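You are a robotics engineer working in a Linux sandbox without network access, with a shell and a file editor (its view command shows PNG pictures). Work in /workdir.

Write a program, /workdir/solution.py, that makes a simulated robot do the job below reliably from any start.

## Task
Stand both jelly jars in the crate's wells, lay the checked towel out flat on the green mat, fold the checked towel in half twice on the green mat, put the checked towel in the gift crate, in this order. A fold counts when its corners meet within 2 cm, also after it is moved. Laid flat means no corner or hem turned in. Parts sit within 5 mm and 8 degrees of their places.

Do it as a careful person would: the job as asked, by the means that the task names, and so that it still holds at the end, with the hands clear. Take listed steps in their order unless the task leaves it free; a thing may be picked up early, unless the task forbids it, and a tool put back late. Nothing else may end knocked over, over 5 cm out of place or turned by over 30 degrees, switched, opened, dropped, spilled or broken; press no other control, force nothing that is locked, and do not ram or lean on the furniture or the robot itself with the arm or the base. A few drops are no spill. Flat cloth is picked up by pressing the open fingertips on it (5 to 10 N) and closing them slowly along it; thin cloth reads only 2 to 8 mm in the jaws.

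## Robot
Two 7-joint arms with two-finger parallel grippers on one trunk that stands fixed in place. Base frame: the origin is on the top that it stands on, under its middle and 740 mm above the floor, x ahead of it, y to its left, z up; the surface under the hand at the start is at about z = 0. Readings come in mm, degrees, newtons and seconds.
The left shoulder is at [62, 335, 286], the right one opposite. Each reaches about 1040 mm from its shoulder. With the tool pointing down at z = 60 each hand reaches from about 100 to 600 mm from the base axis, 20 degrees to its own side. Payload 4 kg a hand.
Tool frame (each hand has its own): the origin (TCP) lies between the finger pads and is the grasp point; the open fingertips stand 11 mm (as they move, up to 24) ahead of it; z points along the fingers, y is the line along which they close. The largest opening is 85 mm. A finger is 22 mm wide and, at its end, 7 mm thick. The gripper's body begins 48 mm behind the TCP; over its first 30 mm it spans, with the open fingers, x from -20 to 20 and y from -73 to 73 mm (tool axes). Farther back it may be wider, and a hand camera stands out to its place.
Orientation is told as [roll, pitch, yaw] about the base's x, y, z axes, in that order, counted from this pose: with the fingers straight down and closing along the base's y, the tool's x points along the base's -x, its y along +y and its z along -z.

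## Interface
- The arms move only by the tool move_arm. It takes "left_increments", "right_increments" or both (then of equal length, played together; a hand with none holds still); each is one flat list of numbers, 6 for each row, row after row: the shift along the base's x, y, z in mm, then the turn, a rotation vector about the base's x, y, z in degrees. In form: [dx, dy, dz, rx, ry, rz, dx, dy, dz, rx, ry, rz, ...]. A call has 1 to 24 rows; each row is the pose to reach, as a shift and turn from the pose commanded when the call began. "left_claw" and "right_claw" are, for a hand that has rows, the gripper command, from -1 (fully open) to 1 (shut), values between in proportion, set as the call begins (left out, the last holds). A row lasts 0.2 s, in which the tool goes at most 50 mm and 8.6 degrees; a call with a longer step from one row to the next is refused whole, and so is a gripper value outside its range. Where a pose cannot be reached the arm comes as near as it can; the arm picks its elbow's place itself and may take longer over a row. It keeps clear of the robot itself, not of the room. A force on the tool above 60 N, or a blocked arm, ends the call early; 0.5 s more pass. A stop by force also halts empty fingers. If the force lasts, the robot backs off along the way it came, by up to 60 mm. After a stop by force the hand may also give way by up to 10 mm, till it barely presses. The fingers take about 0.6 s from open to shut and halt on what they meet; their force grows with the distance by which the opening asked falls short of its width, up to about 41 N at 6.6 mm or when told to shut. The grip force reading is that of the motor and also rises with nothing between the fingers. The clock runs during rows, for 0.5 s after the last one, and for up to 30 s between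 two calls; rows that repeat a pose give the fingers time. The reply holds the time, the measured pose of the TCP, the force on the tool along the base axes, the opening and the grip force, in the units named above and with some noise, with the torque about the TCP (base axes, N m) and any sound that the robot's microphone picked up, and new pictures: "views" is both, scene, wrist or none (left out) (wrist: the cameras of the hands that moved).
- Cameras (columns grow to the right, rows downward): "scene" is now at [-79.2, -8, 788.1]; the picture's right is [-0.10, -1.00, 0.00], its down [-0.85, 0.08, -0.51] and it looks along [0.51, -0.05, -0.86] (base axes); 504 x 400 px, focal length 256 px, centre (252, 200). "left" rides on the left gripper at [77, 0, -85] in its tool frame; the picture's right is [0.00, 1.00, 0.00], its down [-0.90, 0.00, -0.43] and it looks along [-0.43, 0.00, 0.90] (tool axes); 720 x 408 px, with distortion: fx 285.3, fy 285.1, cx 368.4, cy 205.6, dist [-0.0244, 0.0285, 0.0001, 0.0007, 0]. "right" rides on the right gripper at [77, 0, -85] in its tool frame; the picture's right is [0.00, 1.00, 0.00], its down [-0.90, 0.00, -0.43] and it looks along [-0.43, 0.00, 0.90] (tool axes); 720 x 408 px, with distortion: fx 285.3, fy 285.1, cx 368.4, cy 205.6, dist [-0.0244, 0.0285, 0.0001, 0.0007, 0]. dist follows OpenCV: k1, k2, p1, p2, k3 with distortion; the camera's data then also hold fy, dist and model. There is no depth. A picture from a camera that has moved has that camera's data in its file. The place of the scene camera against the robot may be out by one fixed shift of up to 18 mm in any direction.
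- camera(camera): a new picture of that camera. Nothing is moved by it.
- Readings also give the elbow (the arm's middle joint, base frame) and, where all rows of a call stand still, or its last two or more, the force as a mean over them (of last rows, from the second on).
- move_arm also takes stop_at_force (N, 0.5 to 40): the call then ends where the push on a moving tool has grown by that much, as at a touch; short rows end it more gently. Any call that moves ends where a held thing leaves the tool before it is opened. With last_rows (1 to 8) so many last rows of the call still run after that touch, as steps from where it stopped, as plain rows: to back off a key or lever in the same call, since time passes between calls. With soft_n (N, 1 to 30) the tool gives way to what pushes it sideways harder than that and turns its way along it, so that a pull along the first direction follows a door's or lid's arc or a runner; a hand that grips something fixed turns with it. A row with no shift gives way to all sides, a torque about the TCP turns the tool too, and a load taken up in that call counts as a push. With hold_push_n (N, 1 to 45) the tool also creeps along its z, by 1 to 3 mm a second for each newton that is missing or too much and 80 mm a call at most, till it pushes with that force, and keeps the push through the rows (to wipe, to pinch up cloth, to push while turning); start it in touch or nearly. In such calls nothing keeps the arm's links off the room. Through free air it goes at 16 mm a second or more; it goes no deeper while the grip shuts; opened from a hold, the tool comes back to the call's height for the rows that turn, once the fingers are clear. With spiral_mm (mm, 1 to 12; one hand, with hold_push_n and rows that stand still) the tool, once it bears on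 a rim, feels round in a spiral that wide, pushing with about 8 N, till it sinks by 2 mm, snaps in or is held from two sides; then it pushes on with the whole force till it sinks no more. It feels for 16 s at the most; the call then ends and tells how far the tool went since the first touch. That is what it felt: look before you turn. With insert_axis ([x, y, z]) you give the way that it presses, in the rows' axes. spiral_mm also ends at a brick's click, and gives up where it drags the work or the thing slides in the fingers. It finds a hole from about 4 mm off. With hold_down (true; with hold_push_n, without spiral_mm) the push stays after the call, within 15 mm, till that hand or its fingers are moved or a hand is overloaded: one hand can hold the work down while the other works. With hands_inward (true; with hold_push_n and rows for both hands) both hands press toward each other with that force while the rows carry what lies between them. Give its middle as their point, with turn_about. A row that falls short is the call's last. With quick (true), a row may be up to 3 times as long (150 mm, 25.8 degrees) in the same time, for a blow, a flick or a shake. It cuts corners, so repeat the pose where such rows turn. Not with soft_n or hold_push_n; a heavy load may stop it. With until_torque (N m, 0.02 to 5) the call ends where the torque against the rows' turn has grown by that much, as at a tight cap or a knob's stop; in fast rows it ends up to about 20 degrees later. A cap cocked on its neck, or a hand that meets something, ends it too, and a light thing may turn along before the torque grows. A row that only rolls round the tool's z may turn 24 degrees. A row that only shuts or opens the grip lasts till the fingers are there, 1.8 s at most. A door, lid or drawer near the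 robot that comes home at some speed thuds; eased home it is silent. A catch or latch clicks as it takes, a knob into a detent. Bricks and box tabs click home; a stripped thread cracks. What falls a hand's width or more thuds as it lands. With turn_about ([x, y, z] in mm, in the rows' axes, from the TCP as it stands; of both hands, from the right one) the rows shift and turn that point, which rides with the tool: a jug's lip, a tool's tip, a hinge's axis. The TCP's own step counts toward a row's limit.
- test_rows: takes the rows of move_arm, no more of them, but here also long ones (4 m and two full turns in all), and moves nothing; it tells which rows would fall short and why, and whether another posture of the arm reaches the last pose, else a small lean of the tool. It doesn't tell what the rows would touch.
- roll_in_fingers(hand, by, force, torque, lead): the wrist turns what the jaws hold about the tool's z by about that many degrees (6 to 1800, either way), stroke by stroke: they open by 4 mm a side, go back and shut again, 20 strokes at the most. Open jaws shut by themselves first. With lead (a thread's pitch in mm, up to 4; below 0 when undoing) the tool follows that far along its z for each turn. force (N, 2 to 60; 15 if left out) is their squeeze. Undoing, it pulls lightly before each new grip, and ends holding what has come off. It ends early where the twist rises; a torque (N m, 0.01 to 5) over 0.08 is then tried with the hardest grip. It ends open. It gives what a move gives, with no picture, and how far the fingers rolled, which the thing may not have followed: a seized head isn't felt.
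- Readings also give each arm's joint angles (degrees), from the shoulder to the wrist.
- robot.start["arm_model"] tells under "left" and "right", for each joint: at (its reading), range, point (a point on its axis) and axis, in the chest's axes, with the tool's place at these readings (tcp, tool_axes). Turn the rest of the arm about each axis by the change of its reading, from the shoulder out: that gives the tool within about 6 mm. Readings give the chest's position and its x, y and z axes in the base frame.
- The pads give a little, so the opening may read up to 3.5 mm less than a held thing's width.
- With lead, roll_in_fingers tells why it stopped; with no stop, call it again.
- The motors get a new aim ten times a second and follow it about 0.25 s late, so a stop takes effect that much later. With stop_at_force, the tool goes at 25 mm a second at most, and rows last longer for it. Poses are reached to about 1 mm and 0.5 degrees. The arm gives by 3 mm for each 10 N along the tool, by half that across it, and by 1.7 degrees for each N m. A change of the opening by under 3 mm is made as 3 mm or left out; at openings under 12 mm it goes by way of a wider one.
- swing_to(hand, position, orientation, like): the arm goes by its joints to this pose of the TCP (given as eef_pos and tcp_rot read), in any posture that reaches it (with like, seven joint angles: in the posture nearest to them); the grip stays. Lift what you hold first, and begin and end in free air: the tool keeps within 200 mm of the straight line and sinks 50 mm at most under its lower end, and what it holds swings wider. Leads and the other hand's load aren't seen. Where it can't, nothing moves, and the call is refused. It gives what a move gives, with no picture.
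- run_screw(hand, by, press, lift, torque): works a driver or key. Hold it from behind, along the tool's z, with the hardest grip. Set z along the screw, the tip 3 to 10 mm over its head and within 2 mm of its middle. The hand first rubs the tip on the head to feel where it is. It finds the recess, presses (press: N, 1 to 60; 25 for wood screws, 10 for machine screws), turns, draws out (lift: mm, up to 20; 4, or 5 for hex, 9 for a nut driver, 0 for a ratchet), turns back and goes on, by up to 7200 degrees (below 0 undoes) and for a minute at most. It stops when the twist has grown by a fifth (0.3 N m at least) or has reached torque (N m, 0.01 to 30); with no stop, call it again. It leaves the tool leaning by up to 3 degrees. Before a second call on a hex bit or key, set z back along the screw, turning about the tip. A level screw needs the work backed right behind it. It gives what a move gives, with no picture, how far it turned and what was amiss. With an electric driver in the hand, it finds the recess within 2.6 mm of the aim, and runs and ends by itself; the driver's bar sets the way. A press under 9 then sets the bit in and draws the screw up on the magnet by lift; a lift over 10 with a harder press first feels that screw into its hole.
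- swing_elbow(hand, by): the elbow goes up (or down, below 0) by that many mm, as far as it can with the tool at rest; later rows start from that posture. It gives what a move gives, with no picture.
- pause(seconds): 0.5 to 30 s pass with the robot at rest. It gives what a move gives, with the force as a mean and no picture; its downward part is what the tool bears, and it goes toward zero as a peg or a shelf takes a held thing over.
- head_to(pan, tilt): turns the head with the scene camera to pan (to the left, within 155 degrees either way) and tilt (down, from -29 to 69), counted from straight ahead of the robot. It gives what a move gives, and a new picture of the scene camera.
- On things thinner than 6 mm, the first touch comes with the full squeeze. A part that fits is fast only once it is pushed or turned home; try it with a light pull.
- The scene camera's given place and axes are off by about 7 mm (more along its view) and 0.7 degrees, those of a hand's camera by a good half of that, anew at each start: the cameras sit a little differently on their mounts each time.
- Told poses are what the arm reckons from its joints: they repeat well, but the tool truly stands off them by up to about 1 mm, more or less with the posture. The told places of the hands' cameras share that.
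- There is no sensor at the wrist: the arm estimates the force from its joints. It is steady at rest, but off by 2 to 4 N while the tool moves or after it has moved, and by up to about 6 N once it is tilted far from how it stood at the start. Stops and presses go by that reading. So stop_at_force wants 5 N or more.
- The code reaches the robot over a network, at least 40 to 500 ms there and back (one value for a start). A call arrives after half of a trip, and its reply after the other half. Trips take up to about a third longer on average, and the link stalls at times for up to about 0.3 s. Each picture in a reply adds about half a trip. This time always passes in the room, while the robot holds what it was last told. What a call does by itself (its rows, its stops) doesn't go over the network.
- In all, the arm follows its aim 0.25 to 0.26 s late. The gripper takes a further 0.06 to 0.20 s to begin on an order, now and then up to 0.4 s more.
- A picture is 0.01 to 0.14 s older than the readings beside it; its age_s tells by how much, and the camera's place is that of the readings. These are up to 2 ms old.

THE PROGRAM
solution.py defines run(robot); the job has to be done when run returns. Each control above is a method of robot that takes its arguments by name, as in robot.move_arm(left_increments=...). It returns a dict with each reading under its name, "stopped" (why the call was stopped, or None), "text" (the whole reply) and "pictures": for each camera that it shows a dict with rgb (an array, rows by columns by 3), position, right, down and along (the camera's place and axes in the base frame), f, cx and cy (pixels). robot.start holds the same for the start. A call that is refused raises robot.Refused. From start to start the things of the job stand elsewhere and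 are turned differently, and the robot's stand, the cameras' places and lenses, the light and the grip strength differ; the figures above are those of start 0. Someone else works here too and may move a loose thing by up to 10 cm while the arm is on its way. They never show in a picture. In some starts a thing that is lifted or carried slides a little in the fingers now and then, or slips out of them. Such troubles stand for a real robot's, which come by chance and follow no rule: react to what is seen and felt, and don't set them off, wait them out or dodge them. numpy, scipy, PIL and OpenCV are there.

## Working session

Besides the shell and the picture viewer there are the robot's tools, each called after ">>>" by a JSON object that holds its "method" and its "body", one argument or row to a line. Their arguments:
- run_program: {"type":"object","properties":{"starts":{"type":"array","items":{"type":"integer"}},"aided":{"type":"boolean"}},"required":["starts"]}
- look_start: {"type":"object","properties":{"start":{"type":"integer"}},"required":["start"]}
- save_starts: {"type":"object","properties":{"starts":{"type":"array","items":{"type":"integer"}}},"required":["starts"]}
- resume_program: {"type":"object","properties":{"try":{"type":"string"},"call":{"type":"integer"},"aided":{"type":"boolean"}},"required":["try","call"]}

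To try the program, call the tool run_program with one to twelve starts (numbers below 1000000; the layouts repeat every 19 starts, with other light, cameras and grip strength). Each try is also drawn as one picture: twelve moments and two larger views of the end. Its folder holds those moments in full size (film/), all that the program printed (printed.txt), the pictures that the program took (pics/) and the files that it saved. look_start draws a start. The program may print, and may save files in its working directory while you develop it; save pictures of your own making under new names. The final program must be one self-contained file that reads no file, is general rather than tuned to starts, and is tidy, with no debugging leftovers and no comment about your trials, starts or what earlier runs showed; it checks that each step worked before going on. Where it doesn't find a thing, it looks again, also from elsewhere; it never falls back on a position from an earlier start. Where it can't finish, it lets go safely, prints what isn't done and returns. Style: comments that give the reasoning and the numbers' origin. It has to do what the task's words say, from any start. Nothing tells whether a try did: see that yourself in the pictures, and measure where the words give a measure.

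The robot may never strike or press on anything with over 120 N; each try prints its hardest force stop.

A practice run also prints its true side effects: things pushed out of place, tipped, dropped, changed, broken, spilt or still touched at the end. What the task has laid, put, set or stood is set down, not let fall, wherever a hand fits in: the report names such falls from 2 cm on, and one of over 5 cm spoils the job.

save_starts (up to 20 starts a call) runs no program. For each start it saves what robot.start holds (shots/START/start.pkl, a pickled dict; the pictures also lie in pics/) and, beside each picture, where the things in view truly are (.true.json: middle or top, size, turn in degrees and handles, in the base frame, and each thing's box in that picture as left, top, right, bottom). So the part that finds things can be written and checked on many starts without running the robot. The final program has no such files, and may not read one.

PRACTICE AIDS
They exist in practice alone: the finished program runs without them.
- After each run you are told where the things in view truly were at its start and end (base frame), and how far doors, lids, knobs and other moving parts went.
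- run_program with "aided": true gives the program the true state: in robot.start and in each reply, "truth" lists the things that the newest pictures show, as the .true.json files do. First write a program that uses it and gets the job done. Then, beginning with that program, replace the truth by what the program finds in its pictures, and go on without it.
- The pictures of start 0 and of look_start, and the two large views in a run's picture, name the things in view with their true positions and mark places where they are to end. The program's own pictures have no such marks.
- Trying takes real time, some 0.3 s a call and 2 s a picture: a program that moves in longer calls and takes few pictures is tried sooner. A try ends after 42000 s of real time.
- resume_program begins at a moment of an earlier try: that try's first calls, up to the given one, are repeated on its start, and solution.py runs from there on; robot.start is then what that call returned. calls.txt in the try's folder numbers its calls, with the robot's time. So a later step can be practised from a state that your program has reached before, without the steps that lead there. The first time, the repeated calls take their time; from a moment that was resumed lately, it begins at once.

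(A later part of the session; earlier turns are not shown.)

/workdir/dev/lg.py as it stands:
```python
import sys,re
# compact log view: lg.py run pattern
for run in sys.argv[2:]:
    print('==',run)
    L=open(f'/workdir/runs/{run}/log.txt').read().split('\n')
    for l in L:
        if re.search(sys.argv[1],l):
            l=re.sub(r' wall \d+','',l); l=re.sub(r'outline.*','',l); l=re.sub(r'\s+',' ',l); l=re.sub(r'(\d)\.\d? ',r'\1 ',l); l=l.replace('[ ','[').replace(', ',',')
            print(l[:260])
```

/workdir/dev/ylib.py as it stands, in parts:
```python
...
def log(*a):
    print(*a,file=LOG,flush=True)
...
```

View /workdir/view/t0.png

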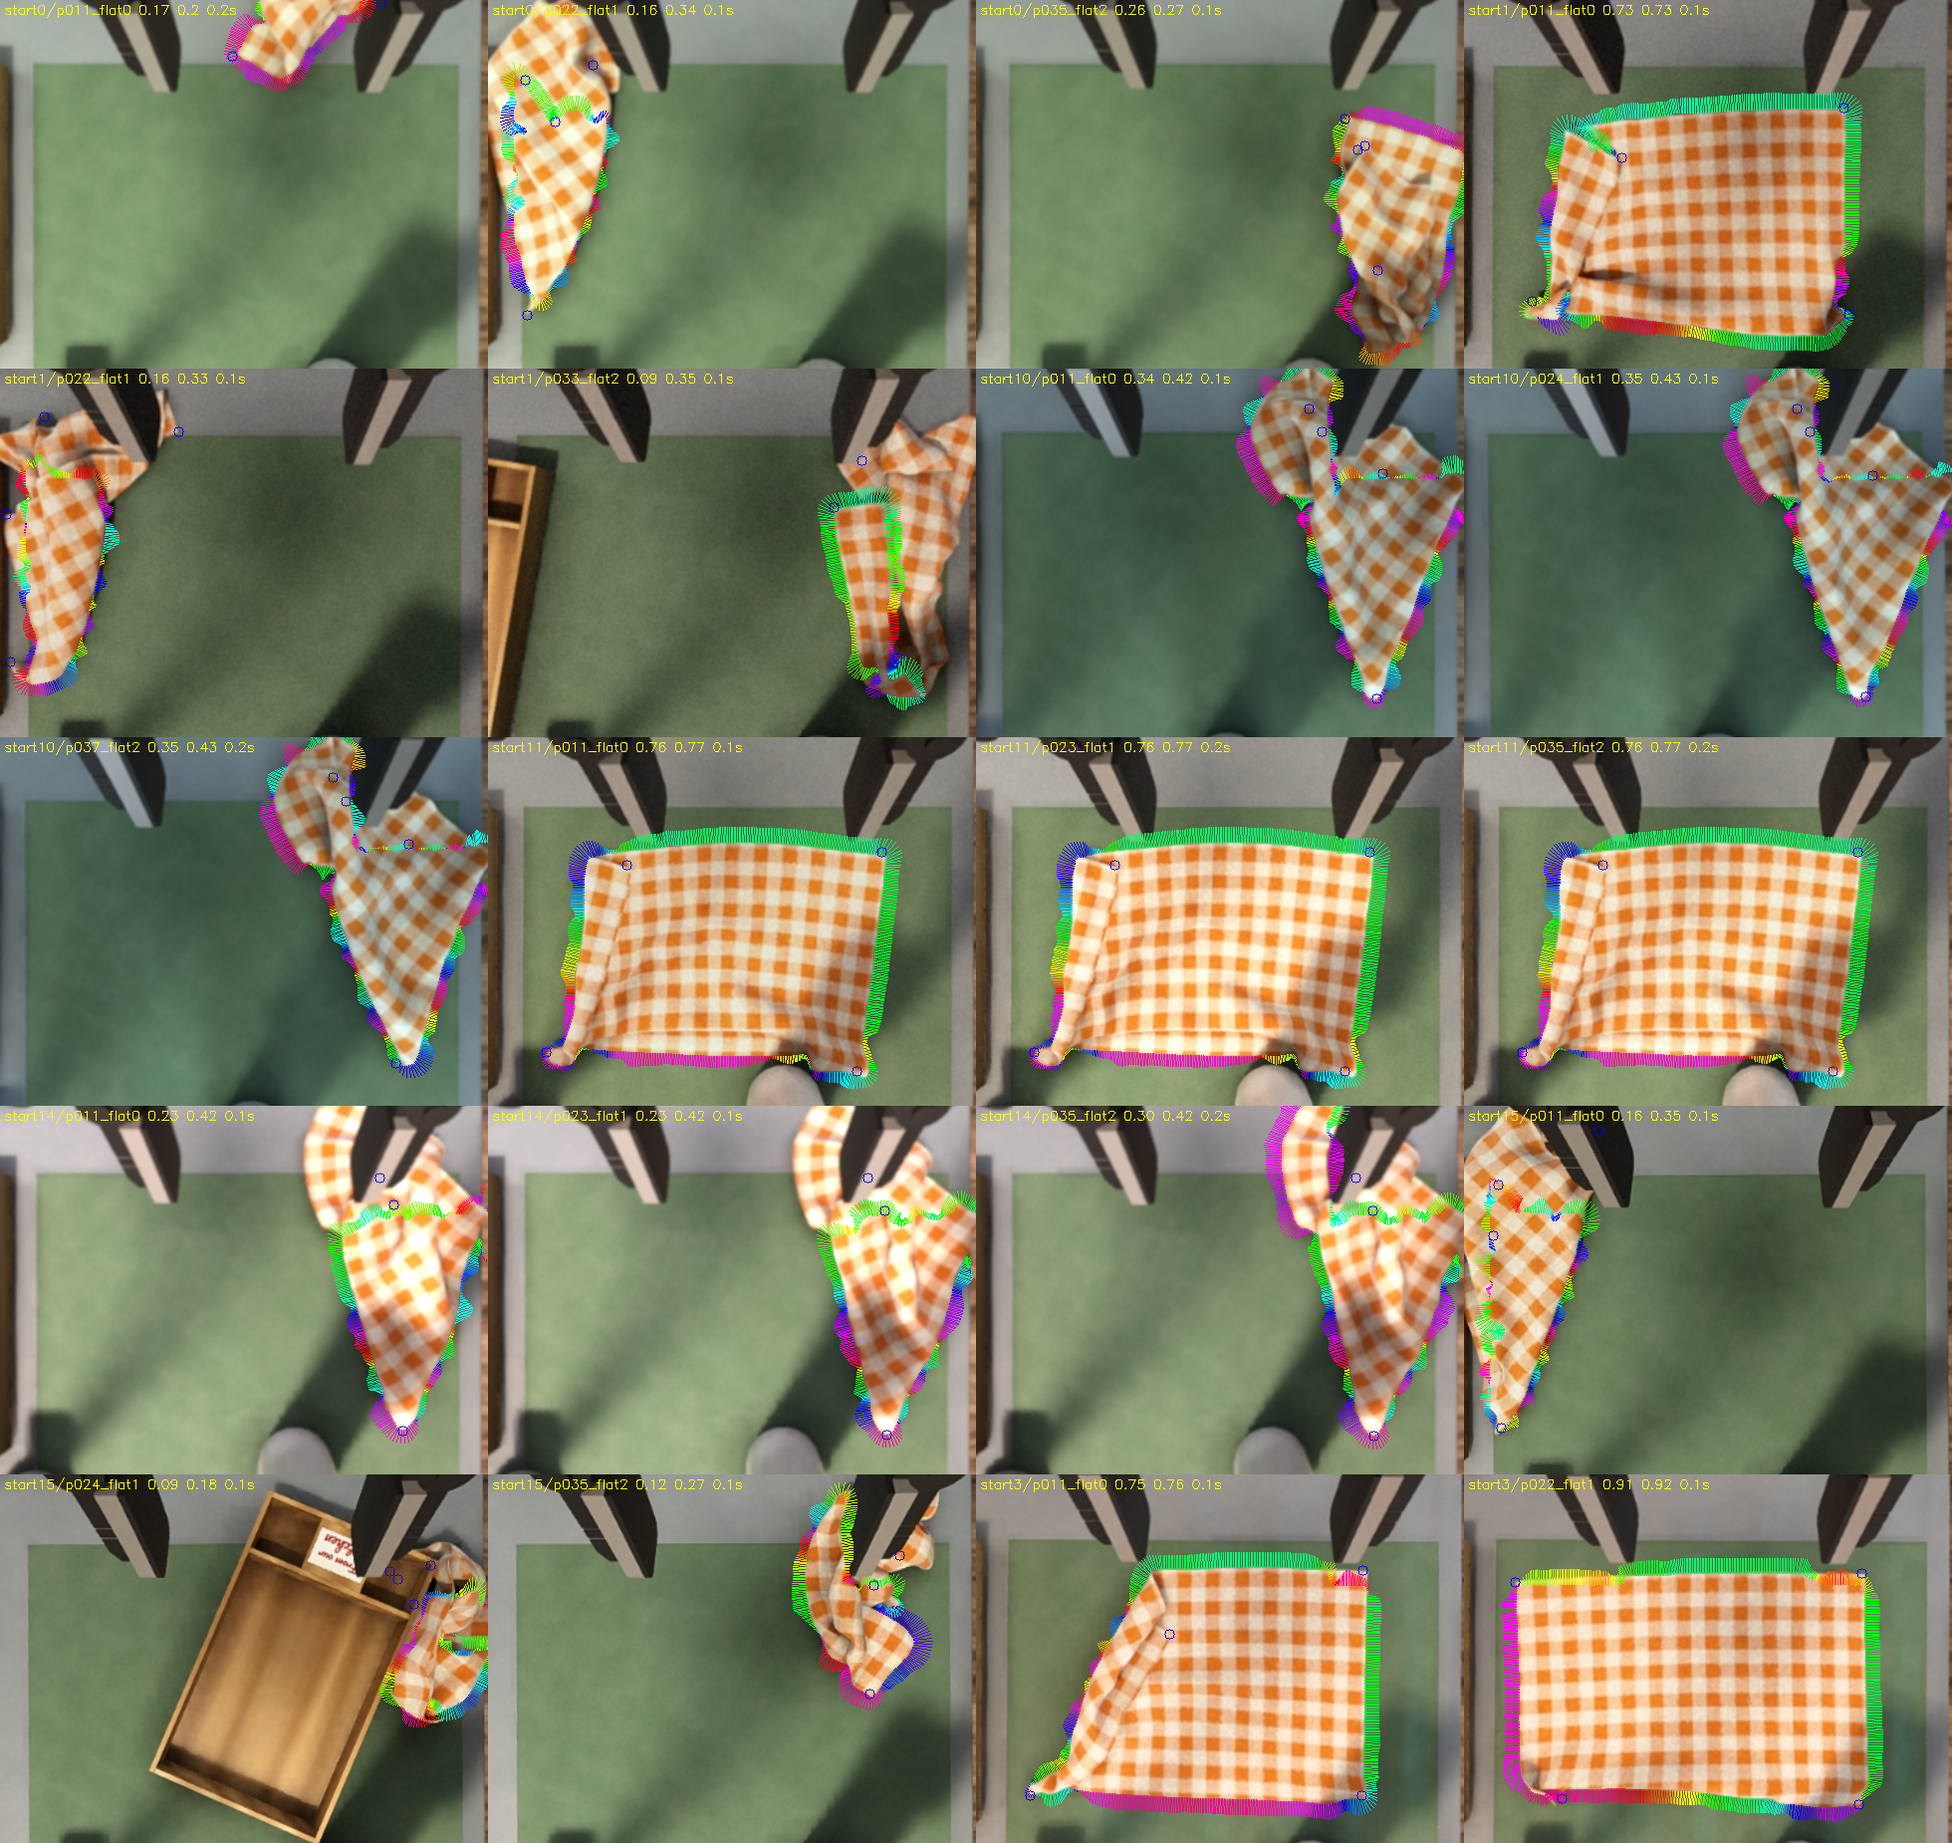

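```bash
cd /workdir && python - <<'E'
import re,glob
for k in (3,5,4,6,7):
    print('==',k)
    for l in open(f'runs/005_start{k}/log.txt'):
        if re.search(r'(down|press|shut|lift|stretch|lay|open) t',l):
            l=re.sub(r' wall \d+','',l); l=re.sub(r'\s+',' ',l).replace('[ ','['); print(l[:230])
    if k==5: break
E
grep -h -A12 "would\|reach" runs/004_start1/printed.txt | head -20
```

```text
== 3
3 u0down t 8.3 l:[477.6 -132.9 11.9 120.1 -7.3 12.9] F[-0.6, -0.5, 0.6] w43.7 r:[578.6 -293.3 12.5 -79.9 2.6 -14.7] F[-0.1, 0.0, -0.6] w44.0 
4 u0press t 10.0 l:[479.1 -135.5 2. 120. -7.3 13. ] F[-0.1, -0.6, 5.2] w44.0 r:[578.8 -290.3 1. -79.9 2.6 -14.7] F[-0.7, 0.1, 0.3] w44.0 
5 u0shut t 12.0 l:[479.1 -137.1 3.1 120.2 -7.3 12.9] F[-1.3, -1.7, 7.5] w1.9 r:[578.7 -289.4 1.5 -79.7 2.4 -14.9] F[-1.1, -0.1, 7.0] w1.9 
6 lift t 14.6 l:[504.7 -23.1 345.9 90. 0.1 10.1] F[-0.6, -2.4, 0.6] w1.9 r:[503.9 -354.8 346. -89.9 0.2 -29.9] F[-1.0, 1.7, -0.1] w1.9 
7 stretch t 17.4 stopped in row 6 (right hand): the force on the tool changed by as much as was asked; the l:[505.1 14.8 348.9 90. 0. 10.2] F[0.7, -3.4, 1.0] w1.9 r:[505.5 -396.1 348.4 -90. 0.2 -30.1] F[-1.4, 3.4, 0.6] w1.9 
9 lay t 24.6 l:[179.6 12.9 13.5 90. 0. 10.2] F[-0.8, -2.5, -0.5] w1.9 r:[179.9 -392.5 14.3 -89.9 12.2 -32.9] F[0.7, 2.7, 0.3] w1.9 
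10 open t 27.2 l:[180. 12.9 13.3 90. 0. 10.1] F[0.2, -1.7, -0.7] w49.6 r:[179.8 -392.3 14. -89.9 12.1 -32.9] F[0.2, 1.4, 0.9] w50.5 
14 u1down t 40.2 l:[186.6 3.1 9.3 90.2 0.1 -0.1] F[1.0, -1.4, -0.4] w39.7 r:[186.9 -381. 15.5 -90.1 0. -35.7] F[-0.6, -0.3, 1.0] w40.3 
15 u1press t 41.9 l:[186.7 3.3 -0.3 90.1 0.3 -0.1] F[1.9, -0.6, 7.4] w40.3 r:[187.3 -376.9 9.6 -90.1 0. -35.7] F[-1.6, -0.1, 1.3] w40.3 
16 u1shut t 44.3 l:[185.7 3.2 5.7 89.8 0.4 0.1] F[-1.5, 0.0, 7.1] w2.8 r:[187.7 -375.7 8.2 -90.1 0. -35.6] F[-2.6, -1.5, 5.5] w1.6 
17 lift t 48.3 l:[505.1 -25.8 346.3 90. -0.2 10. ] F[1.3, -2.0, -0.4] w1.9 r:[504.4 -354.6 348.5 -90.1 -0.2 -30. ] F[-1.4, 1.9, 0.0] w1.6 
18 stretch t 51.3 stopped in row 7 (right hand): the force on the tool changed by as much as was asked; the l:[504. 17.7 349.4 89.8 -0.2 10.6] F[1.8, -4.2, -0.2] w1.9 r:[504.8 -398.8 350.3 -89.9 -0.1 -30.5] F[-0.6, 2.4, 0.2] w1.6 
20 lay t 58.3 l:[179.9 16.3 14.2 90.2 -0. 9.9] F[0.8, -3.0, 0.0] w1.6 r:[178.7 -395.3 13.8 -90.2 11.9 -33. ] F[1.6, 3.2, -0.1] w1.6 
21 open t 60.0 l:[180.4 16.2 14.5 90.2 0.1 9.9] F[0.9, -2.4, 0.6] w49.9 r:[179.5 -395.9 14. -90.2 11.9 -32.9] F[1.6, 1.8, -0.1] w50.5 
25 u2down t 70.3 l:[183.1 -52.9 8.5 88.8 0.4 0.2] F[0.1, -1.9, 1.7] w40.0 r:[176.4 -393.3 15.2 -91.3 -0.9 -35. ] F[-1.6, 0.2, 1.5] w40.3 
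26 u2press t 72.0 l:[183. -52.5 2.6 88.8 0.3 0.2] F[0.3, -2.3, 1.0] w40.0 r:[176.1 -389.9 10.4 -91.4 -1. -34.8] F[-1.3, -0.3, 1.0] w40.3 
27 u2shut t 74.2 l:[182.8 -55.3 5. 88.6 0. 0.5] F[0.6, -4.1, 6.9] w2.8 r:[176.3 -389.6 9. -91.4 -1. -34.7] F[-2.1, -2.4, 6.5] w1.6 
28 lift t 77.7 l:[505.1 -22.1 347. 89.1 0.3 9.4] F[0.3, -1.6, 0.0] w2.5 r:[505.4 -353.3 348.4 -91.1 0.3 -30.1] F[-1.6, 1.5, 1.1] w1.6 
29 stretch t 79.2 stopped in row 2 (left hand): the force on the tool changed by as much as was asked; the c l:[504.3 -16.7 348. 88.9 0.4 9.6] F[1.4, -4.1, -0.2] w2.5 r:[505.1 -361.5 349.2 -90.9 0.3 -30.6] F[0.1, 3.0, 0.3] w1.6 
31 lay t 85.5 l:[180.6 -20.5 14.6 89.2 -0.2 10. ] F[0.9, -2.4, 0.8] w2.5 r:[178.7 -359.4 14.6 -91. 11.8 -33. ] F[1.1, 2.9, 0.2] w1.6 
32 open t 87.4 l:[180.5 -20.5 13.9 89.3 0. 9.9] F[-0.2, -1.2, 1.1] w49.9 r:[179.8 -359.3 14. -90.9 11.8 -33. ] F[0.7, 1.3, 0.5] w49.9 
== 5
3 u0down t 8.3 l:[475.1 -242.3 10.1 120. -7.6 12.8] F[-0.8, 0.2, 0.1] w44.0 r:[567.6 -412.3 12.2 -80. 2.6 -14.8] F[-1.9, 0.3, 0.0] w44.8 
4 u0press t 10.0 l:[477.3 -245.2 0.5 119.9 -7.4 12.9] F[-2.1, 3.5, 6.2] w44.5 r:[567.6 -409.8 1.5 -80. 2.6 -14.8] F[-2.1, 0.0, 1.8] w44.8 
5 u0shut t 12.0 l:[476.9 -247.1 2.7 120.1 -7.4 12.8] F[-4.2, 3.3, 7.4] w2.5 r:[567.7 -409.6 2.3 -80. 2.3 -14.7] F[-1.7, -0.4, 7.0] w1.5 
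6 lift t 15.1 l:[505. -23. 343.9 90. 0. 10. ] F[0.0, -0.2, -0.9] w2.5 r:[503.9 -353.8 347.9 -89.8 0.4 -30.4] F[-0.5, 0.5, -1.1] w1.5 
7 stretch t 17.9 stopped in row 6 (right hand): the force on the tool changed by as much as was asked; the l:[503.9 14.4 347.5 89.9 0. 10.3] F[-0.8, -2.5, -1.4] w2.5 r:[505.7 -395.8 348.9 -89.9 0.2 -30.2] F[-1.3, 3.5, -1.5] w1.5 
9 lay t 24.3 l:[180.2 12.9 14. 90. -0.2 10.1] F[1.2, 1.0, 0.1] w2.5 r:[179.8 -392.2 14.2 -90. 11.9 -33.1] F[-0.2, 1.7, 1.8] w1.5 
10 open t 25.9 l:[180.3 12.5 14.1 90.1 -0.1 10.1] F[0.8, 1.4, 0.1] w50.5 r:[179.5 -392.6 14.6 -90. 11.8 -33.1] F[-0.2, 1.1, 1.5] w50.0 
14 u1down t 37.0 l:[191.4 4.7 9.9 88.3 0.1 0.1] F[-1.0, -0.5, -0.1] w50.5 r:[179.6 -385.9 14.8 -91.6 -1.3 -36. ] F[-0.5, 1.8, -1.5] w50.0 
15 u1press t 38.6 l:[192. 4.8 -1.9 88.4 0.1 0.3] F[-1.1, 0.3, 3.6] w50.5 r:[179.6 -378.3 5.1 -91.6 -1.3 -36. ] F[-1.1, -1.0, -0.6] w50.0 
16 u1shut t 41.8 l:[191.9 3.1 1.3 88.4 0. 0.6] F[-1.9, -1.2, 7.4] w2.8 r:[179.3 -378.3 7.2 -91.9 -1.1 -36.1] F[-1.5, 0.4, 8.2] w2.8 
17 lift t 45.7 l:[503.9 -23.9 347.7 88.2 -0.2 9.5] F[-0.5, 0.5, 0.1] w2.5 r:[505.4 -354.8 347.3 -91.7 -0.2 -30.1] F[-2.7, -0.6, 0.3] w2.5 
18 stretch t 48.2 stopped in row 5 (right hand): the force on the tool changed by as much as was asked; the l:[503.3 7.8 349. 88.2 0.2 9.7] F[-0.1, -2.1, -0.1] w2.5 r:[505.7 -388.4 349.6 -91.5 -0.2 -30.4] F[-1.6, 2.0, -0.3] w2.5 
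20 lay t 54.5 l:[179.8 5.6 14. 88.2 0. 9.9] F[1.3, -0.3, 0.0] w2.5 r:[178.8 -384.9 15.1 -91.6 12. -32.8] F[1.7, 0.0, 1.7] w2.5 
21 open t 56.3 l:[180.3 5.3 14.3 88.3 -0. 9.9] F[1.1, 0.0, -0.1] w49.5 r:[179.5 -385. 14.3 -91.6 11.9 -33.2] F[-0.8, 0.8, 1.7] w50.0 
25 u2down t 67.3 l:[200.3 -5.8 8.7 85.5 0.3 -0. ] F[0.0, 1.1, 1.7] w49.5 r:[169.8 -384.1 15.8 -94.4 -2.5 -37.7] F[-1.3, 0.7, 1.7] w50.0 
26 u2press t 68.9 l:[199.9 -6.2 0.9 85.5 0.2 -0. ] F[-0.5, -0.4, 1.3] w49.5 r:[170.5 -381.8 12. -94.5 -2.6 -37.5] F[-0.6, -1.0, 0.6] w50.0 
27 u2shut t 74.9 l:[201.5 -6.4 2.3 86. 0. 0.2] F[0.5, 1.2, 6.7] w3.2 r:[170.8 -380.8 11.7 -94.5 -2.5 -37.4] F[0.6, -2.4, 7.7] w2.5 
28 lift t 79.0 l:[502.7 -25.7 346. 85.5 -0.1 9.6] F[-1.5, 1.0, -0.6] w2.5 r:[504.3 -354.5 348.8 -94.5 -0.5 -30.2] F[-0.6, -1.4, -0.3] w2.5 
29 stretch t 82.2 stopped in row 7 (left hand): the force on the tool changed by as much as was asked; the c l:[504.2 26.5 349.3 85.5 -0.1 9.9] F[-1.4, -1.1, -0.4] w2.5 r:[504.8 -406.6 349.4 -94.6 -0.1 -30.3] F[-1.1, 1.7, -1.2] w2
31 lay t 89.2 l:[179.8 24.2 14.5 85.4 -0.3 10. ] F[-0.6, 0.6, 0.7] w2.5 r:[180. -403.5 14.5 -94.7 11.7 -33.1] F[1.0, 1.1, 1.4] w2.5 
32 open t 91.5 l:[180.2 24.6 14.7 85.6 -0.2 9.9] F[-0.6, 1.3, -0.1] w49.5 r:[179.8 -403.6 14.5 -94.9 12. -33.1] F[-0.8, -0.7, 0.5] w49.5 
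right hand would fall short: row 2, 3 (row 2: joint 4 at its end (1 is at the shoulder); short by 204.0 mm and 0.0 degrees; no clear posture reaches the last pose from here; it does with the tool turned by [30.0, 0.0, 3.0] degrees about the base axes)
4 over t 13.6 None l:[536.3, 324.1, 170.1] [0.0, 0.1, 178.9] F[0.7, 1.1, -0.2] w85.2 r:[386.6, -279.2, 259.0] [-0.2, 5.1, 179.8] F[0.4, -0.8, 1.1] w85.2 wall 1767.6
jar [537. 324.  41.] 0.0
5 down t 16.3 None l:[537.1, 324.4, 64.3] [0.0, 0.1, 178.4] F[-0.8, -0.8, 0.2] w85.2 r:[386.5, -279.2, 259.0] [-0.2, 5.1, 179.8] F[0.5, -0.7, 1.0] w85.2 wall 1775.6
6 shut t 18.3 None l:[537.1, 323.7, 64.3] [0.0, 0.1, 178.4] F[-0.3, -1.4, 1.1] w55.7 r:[386.5, -279.2, 259.1] [-0.2, 5.1, 179.8] F[0.4, -0.6, 1.1] w85.2 wall 1784.8
7 carry t 21.0 None l:[439.4, 118.6, 121.7] [0.2, -0.2, 178.6] F[0.3, -0.4, -1.9] w55.7 r:[386.5, -279.2, 259.1] [-0.1, 5.1, 179.8] F[0.4, -0.6, 1.0] w85.2 wall 1799.7
[{'name': 'cactus jelly jar', 'centre': [440.0, 119.0, 98.0], 'size': [56.0, 56.0, 82.0], 'yaw': -131.0, 'tilt': 0, 'foot_top_z': [57.0, 140.0]}, {'name': 'cactus jelly jar', 'centre': [447.0, 370.0, 41.0], 'size': [56.0, 56.0, 82.0], 'yaw': 177.0, 'tilt': 0, 'foot_top_z': [0.0, 82.0]}]
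8 down t 22.3 None l:[440.3, 117.8, 108.1] [-0.2, 0.3, 178.5] F[0.5, -0.2, -3.4] w55.7 r:[386.5, -279.2, 259.1] [-0.1, 5.1, 179.8] F[0.4, -0.7, 1.0] w85.2 wall 1806.5
9 insert t 25.2 stopped in row 6 (left hand): the force on the tool changed by as much as was asked; the commanded pose now lies on the row's line, as far along as the tool got l:[439.1, 117.8, 69.3] [0.0, -0.2, 178.9] F[0.7, -0.7, -1.6] w55.7 r:[386.5, -279.3, 259.1] [-0.2, 5.1, 179.8] F[0.4, -0.7, 1.1] w85.2 wall 1818.9
10 open t 26.5 None l:[439.2, 117.7, 69.5] [0.0, -0.2, 178.9] F[0.8, -0.5, 0.7] w74.9 r:[386.5, -279.2, 259.1] [-0.2, 5.1, 179.8] F[0.4, -0.6, 1.0] w85.2 wall 1824.0
11 up t 28.2 None l:[439.3, 117.9, 180.1] [0.2, 0.1, 178.8] F[0.1, -0.8, -2.0] w74.9 r:[386.5, -279.2, 259.0] [-0.2, 5.1, 179.8] F[0.4, -0.7, 1.1] w85.2 wall 1830.4
[{'name': 'cactus jelly jar', 'centre': [439.0, 118.0, 46.0], 'size': [56.0, 56.0, 82.0], 'yaw': -131.0, 'tilt': 0, 'foot_top_z': [5.0, 87.0]}, {'name': 'cactus jelly jar', 'centre': [447.0, 370.0, 41.0], 'size': [56.0, 56.0, 82.0], 'yaw': 177.0, 'tilt': 0, 'foot_top_z': [0.0, 82.0]}]
12 over t 30.7 None l:[447.1, 371.1, 169.9] [-0.1, -0.3, -174.9] F[0.3, 0.1, 0.2] w84.7 r:[386.5, -279.0, 259.1] [-0.1, 5.1, 179.8] F[0.3, -0.7, 1.1] w85.2 wall 1841.2
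```

View /workdir/view/t1.png

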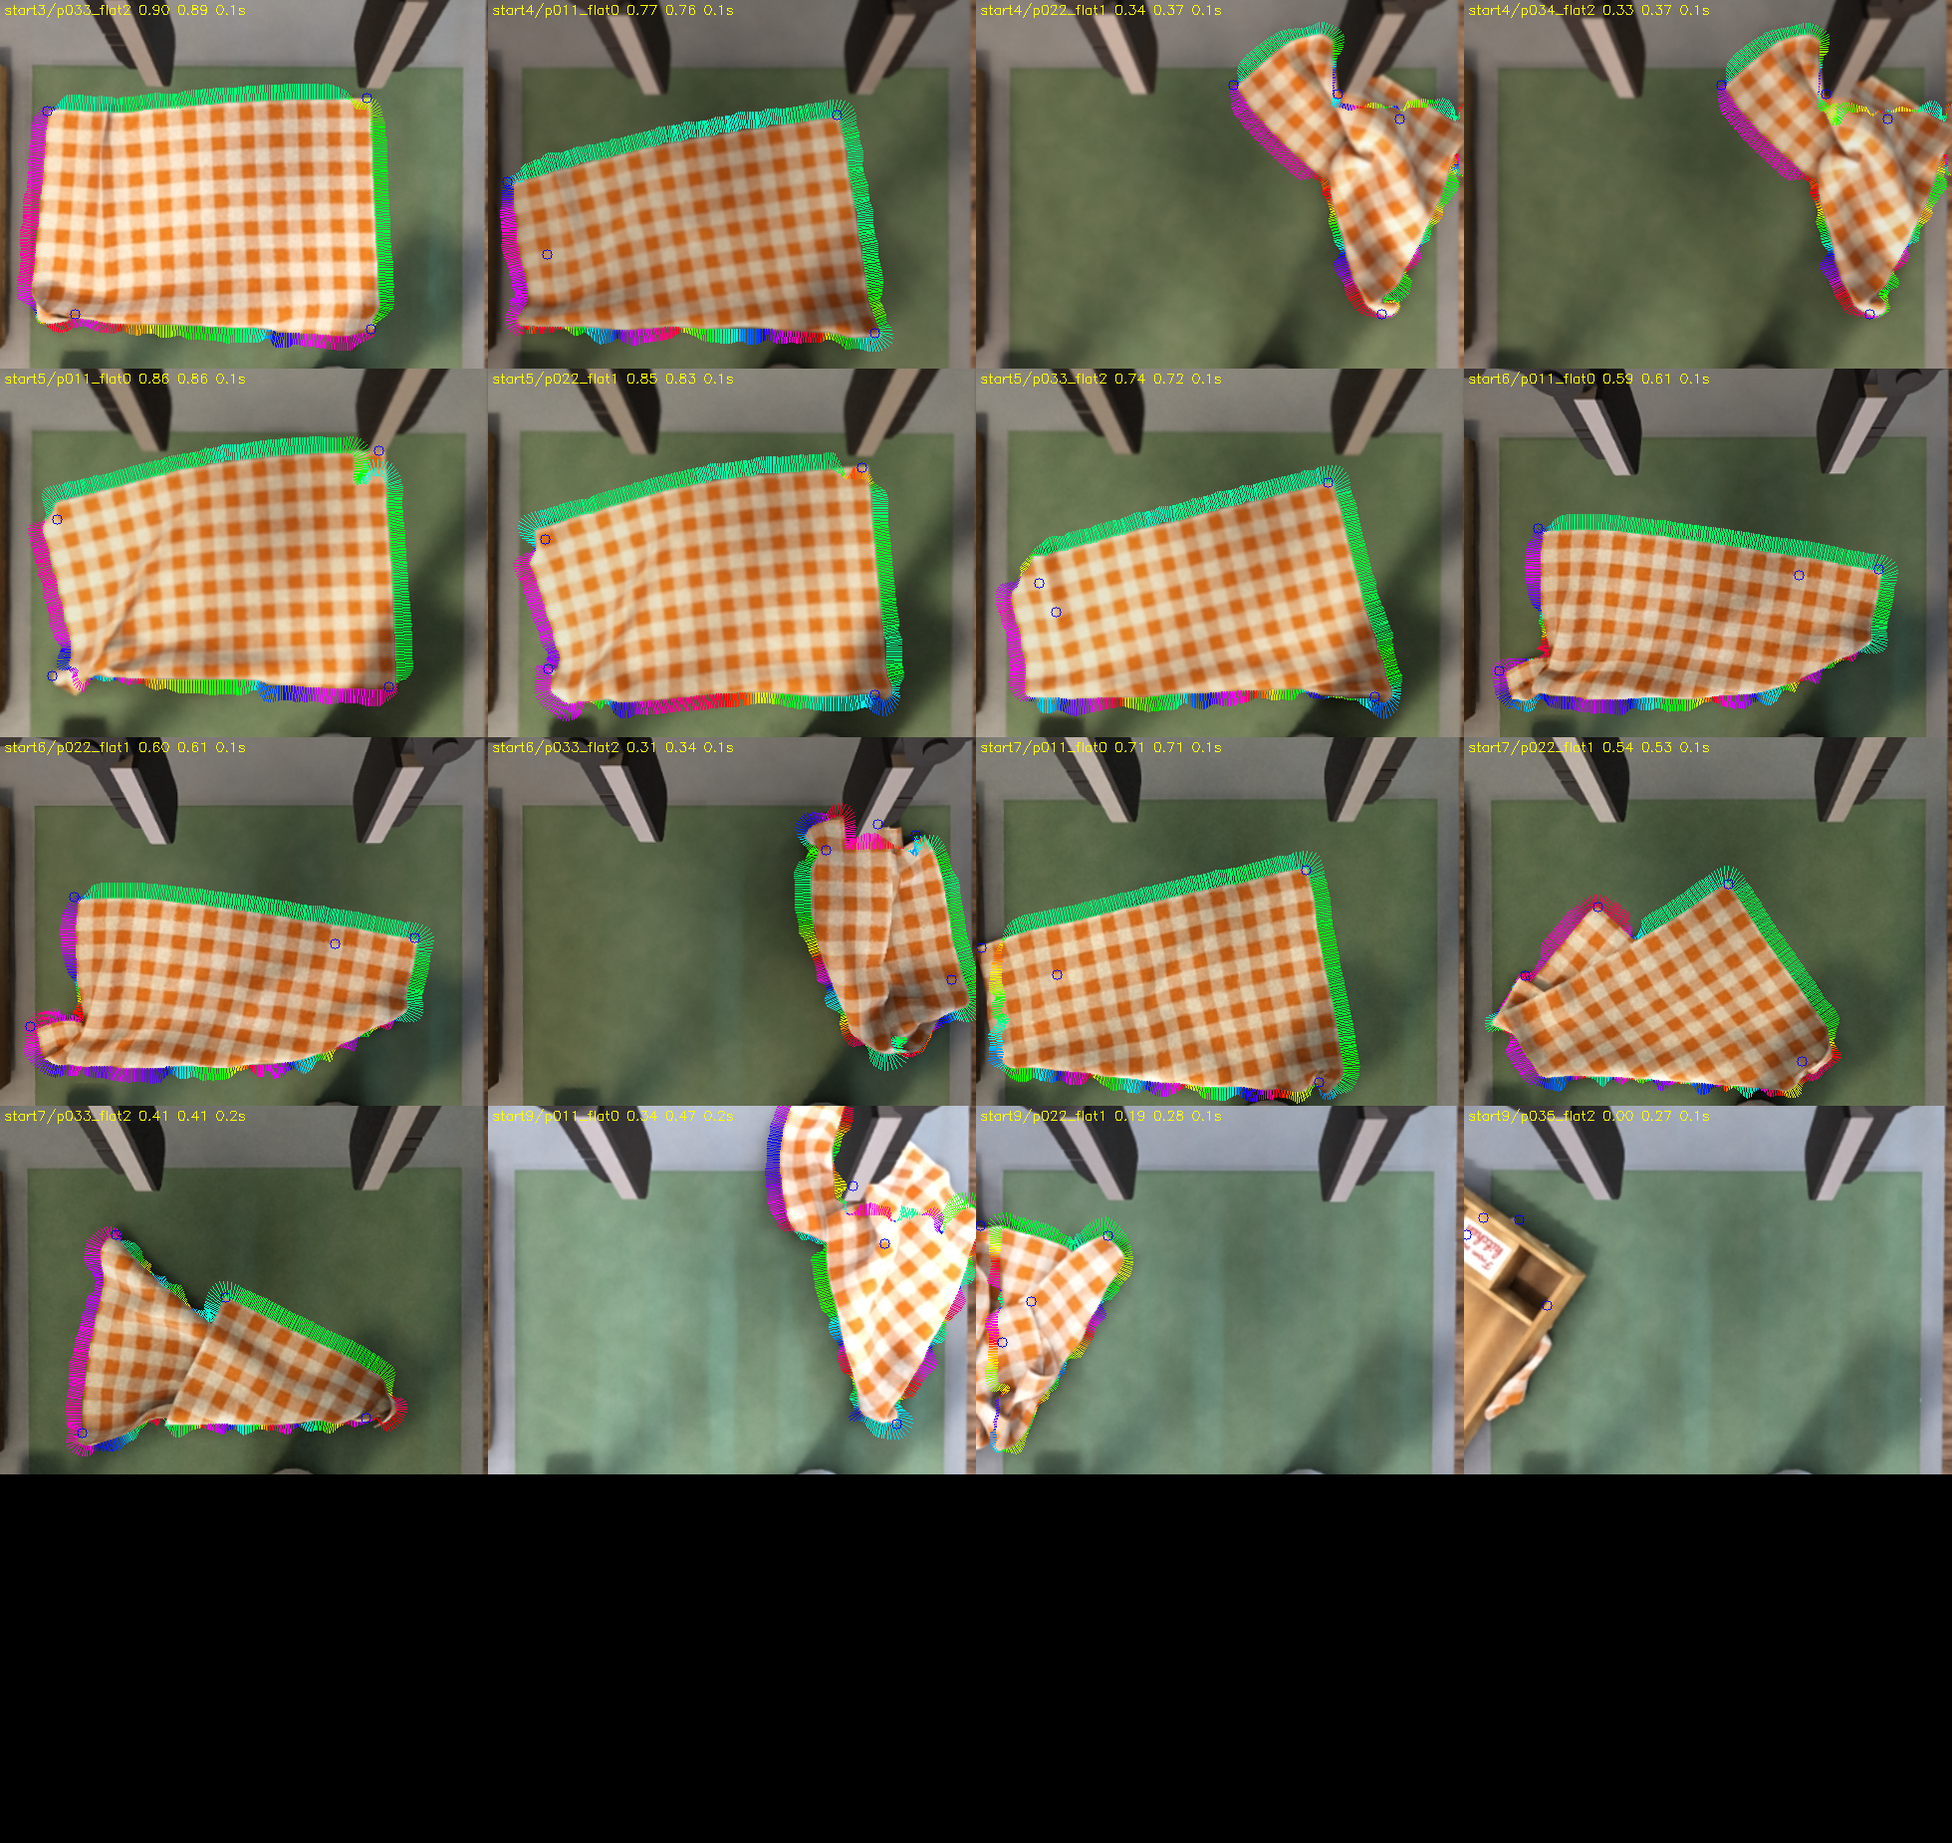

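```bash
cd /workdir && python dev/lg.py 'towel|stretch|shake|lay t|flat' 005_start5 | cut -c1-170; python - <<'E'
import cv2,glob,numpy as np
fs=sorted(glob.glob('runs/005_start5/*_scene.png')); ims=[]
for f in fs:
    if 'flat' in f or 'lift' in f: continue
    im=cv2.imread(f); im=cv2.resize(im[70:260,190:400],None,fx=3,fy=3,interpolation=cv2.INTER_CUBIC); cv2.putText(im,f.split('/')[-1],(4,14),0,.5,(0,255,255)); ims.append(im)
cv2.imwrite('view/a.png',np.vstack([np.hstack(ims[i:i+3]) for i in (0,3,6)]))
E
```

```text
== 005_start5
 towel [[662,-442,20],[566,-426,1],[465,-234,9],[634,-407,37]] 0.21 top 62 {} 
 towel [[658,-445,19],[568,-413,7],[470,-236,3],[624,-420,21]] 0 top 61 {} 
 towel [[517,-384,64],[504,-359,351],[505,-10,345],[532,-74,126]] 0.16 top 362 {} 
7 stretch t 17 stopped in row 6 (right hand): the force on the tool changed by as much as was asked; the l:[503 14 347 89 0 10.3] F[-0.8,-2.5,-1.4] w2 r:[505 -395 348 -89
 towel [[516,-385,67],[505,-401,352],[504,27,349],[483,-15,146]] 0.15 top 366 {} 
8 shake t 20 l:[506 13 349 90 -0 9.7] F[-0.8,-1.0,-1.1] w2 r:[504 -392 349 -90 -0 -30 ] F[0.2,1.1,-1.2] w1.5
 towel [[504,-376,68],[504,-397,353],[506,27,351],[487,23,160]] 0.16 top 374 {} 
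9 lay t 24 l:[180 12 14 90 -0 10.1] F[1.2,1.0,0.1] w2 r:[179 -392 14 -90 11 -33.1] F[-0.2,1.7,1.8] w1.5
 towel [[459,-389,3],[181,-397,18],[180,26,15],[372,15,3]] 0.85 top 36 {} 
 towel [[459,-389,3],[163,-401,9],[176,21,3],[372,15,3]] 0.86 top 35 {} 
11 flat0 t 30 l:[405 110 259 60 0 -0 ] F[-0.9,-0.1,-0.4] w60 r:[385 -240 337 0 21 0.1] F[-1.4,-0.6,2.4] w60.0
 towel [[459,-389,3],[163,-401,9],[176,21,3],[372,15,3]] 0.86 top 35 {} 
 towel [[459,-389,3],[163,-401,9],[176,21,3],[372,15,3]] 0.86 top 35 {} 
 towel [[435,-395,3],[179,-389,19],[192,18,13],[354,13,3]] 0 top 37 {} 
 towel [[543,-367,87],[505,-365,360],[504,-7,356],[492,-74,195]] 0.16 top 385 {} 
18 stretch t 48 stopped in row 5 (right hand): the force on the tool changed by as much as was asked; the l:[503 7 349 88 0 9.7] F[-0.1,-2.1,-0.1] w2 r:[505 -388 349 -91 
 towel [[501,-366,90],[505,-399,362],[504,25,358],[497,-17,193]] 0.13 top 388 {} 
19 shake t 50 l:[506 6 349 88 -0 10.1] F[-0.5,0.4,-0.3] w2 r:[505 -385 349 -92 -0 -29.4] F[1.0,0.5,0.8] w2.5
 towel [[502,-365,90],[505,-396,362],[506,23,359],[496,-23,193]] 0.12 top 389 {} 
20 lay t 54 l:[179 5 14 88 0 9.9] F[1.3,-0.3,0.0] w2 r:[178 -384 15 -91 12 -32.8] F[1.7,0.0,1.7] w2.5
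 towel [[438,-383,3],[181,-395,27],[180,22,23],[347,15,3]] 0 top 54 {} 
 towel [[438,-383,3],[156,-397,18],[185,11,9],[347,15,3]] 0.83 top 36 {} 
22 flat1 t 60 l:[405 109 260 59 0 0.1] F[-2.1,-1.2,-1.4] w60 r:[384 -239 338 -0 22 0.1] F[-3.1,-0.4,1.7] w60.0
 towel [[438,-383,3],[153,-399,17],[185,11,9],[347,15,3]] 0.83 top 36 {} 
 towel [[438,-383,3],[153,-399,17],[185,11,9],[347,15,3]] 0.83 top 36 {} 
 towel [[431,-383,3],[169,-398,16],[197,9,3],[335,21,3]] 0.78 top 38 {} 
 towel [[491,-354,82],[503,-371,355],[491,6,252],[466,-28,217]] 0.23 top 367 {} 
29 stretch t 82 stopped in row 7 (left hand): the force on the tool changed by as much as was asked; the c l:[504 26 349 85 -0 9.9] F[-1.4,-1.1,-0.4] w2 r:[504 -406 349 -
 towel [[497,-340,132],[503,-423,356],[461,-15,266],[467,5,216]] 0 top 370 {} 
30 shake t 85 l:[506 24 349 85 0 10 ] F[-1.2,0.0,-0.5] w2 r:[505 -403 349 -94 0 -29.9] F[-1.1,3.0,0.5] w2.5
 towel [[516,-342,114],[504,-420,356],[491,-16,256],[460,0,220]] 0.18 top 371 {} 
31 lay t 89 l:[179 24 14 85 -0 10 ] F[-0.6,0.6,0.7] w2 r:[180 -403 14 -94 11 -33.1] F[1.0,1.1,1.4] w2.5
 towel [[417,-354,3],[181,-420,20],[259,-12,10],[295,8,6]] 0.68 top 36 {} 
 towel [[419,-355,3],[150,-414,16],[256,-14,9],[293,8,7]] 0.72 top 24 {} 
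33 flat2 t 95 l:[404 109 259 60 0 0.1] F[-0.3,0.2,-1.8] w60 r:[384 -239 338 0 22 -0.2] F[-3.3,-0.3,-0.5] w60.8
 towel [[419,-355,3],[150,-414,16],[256,-14,9],[293,8,7]] 0.72 top 24 {} 
```

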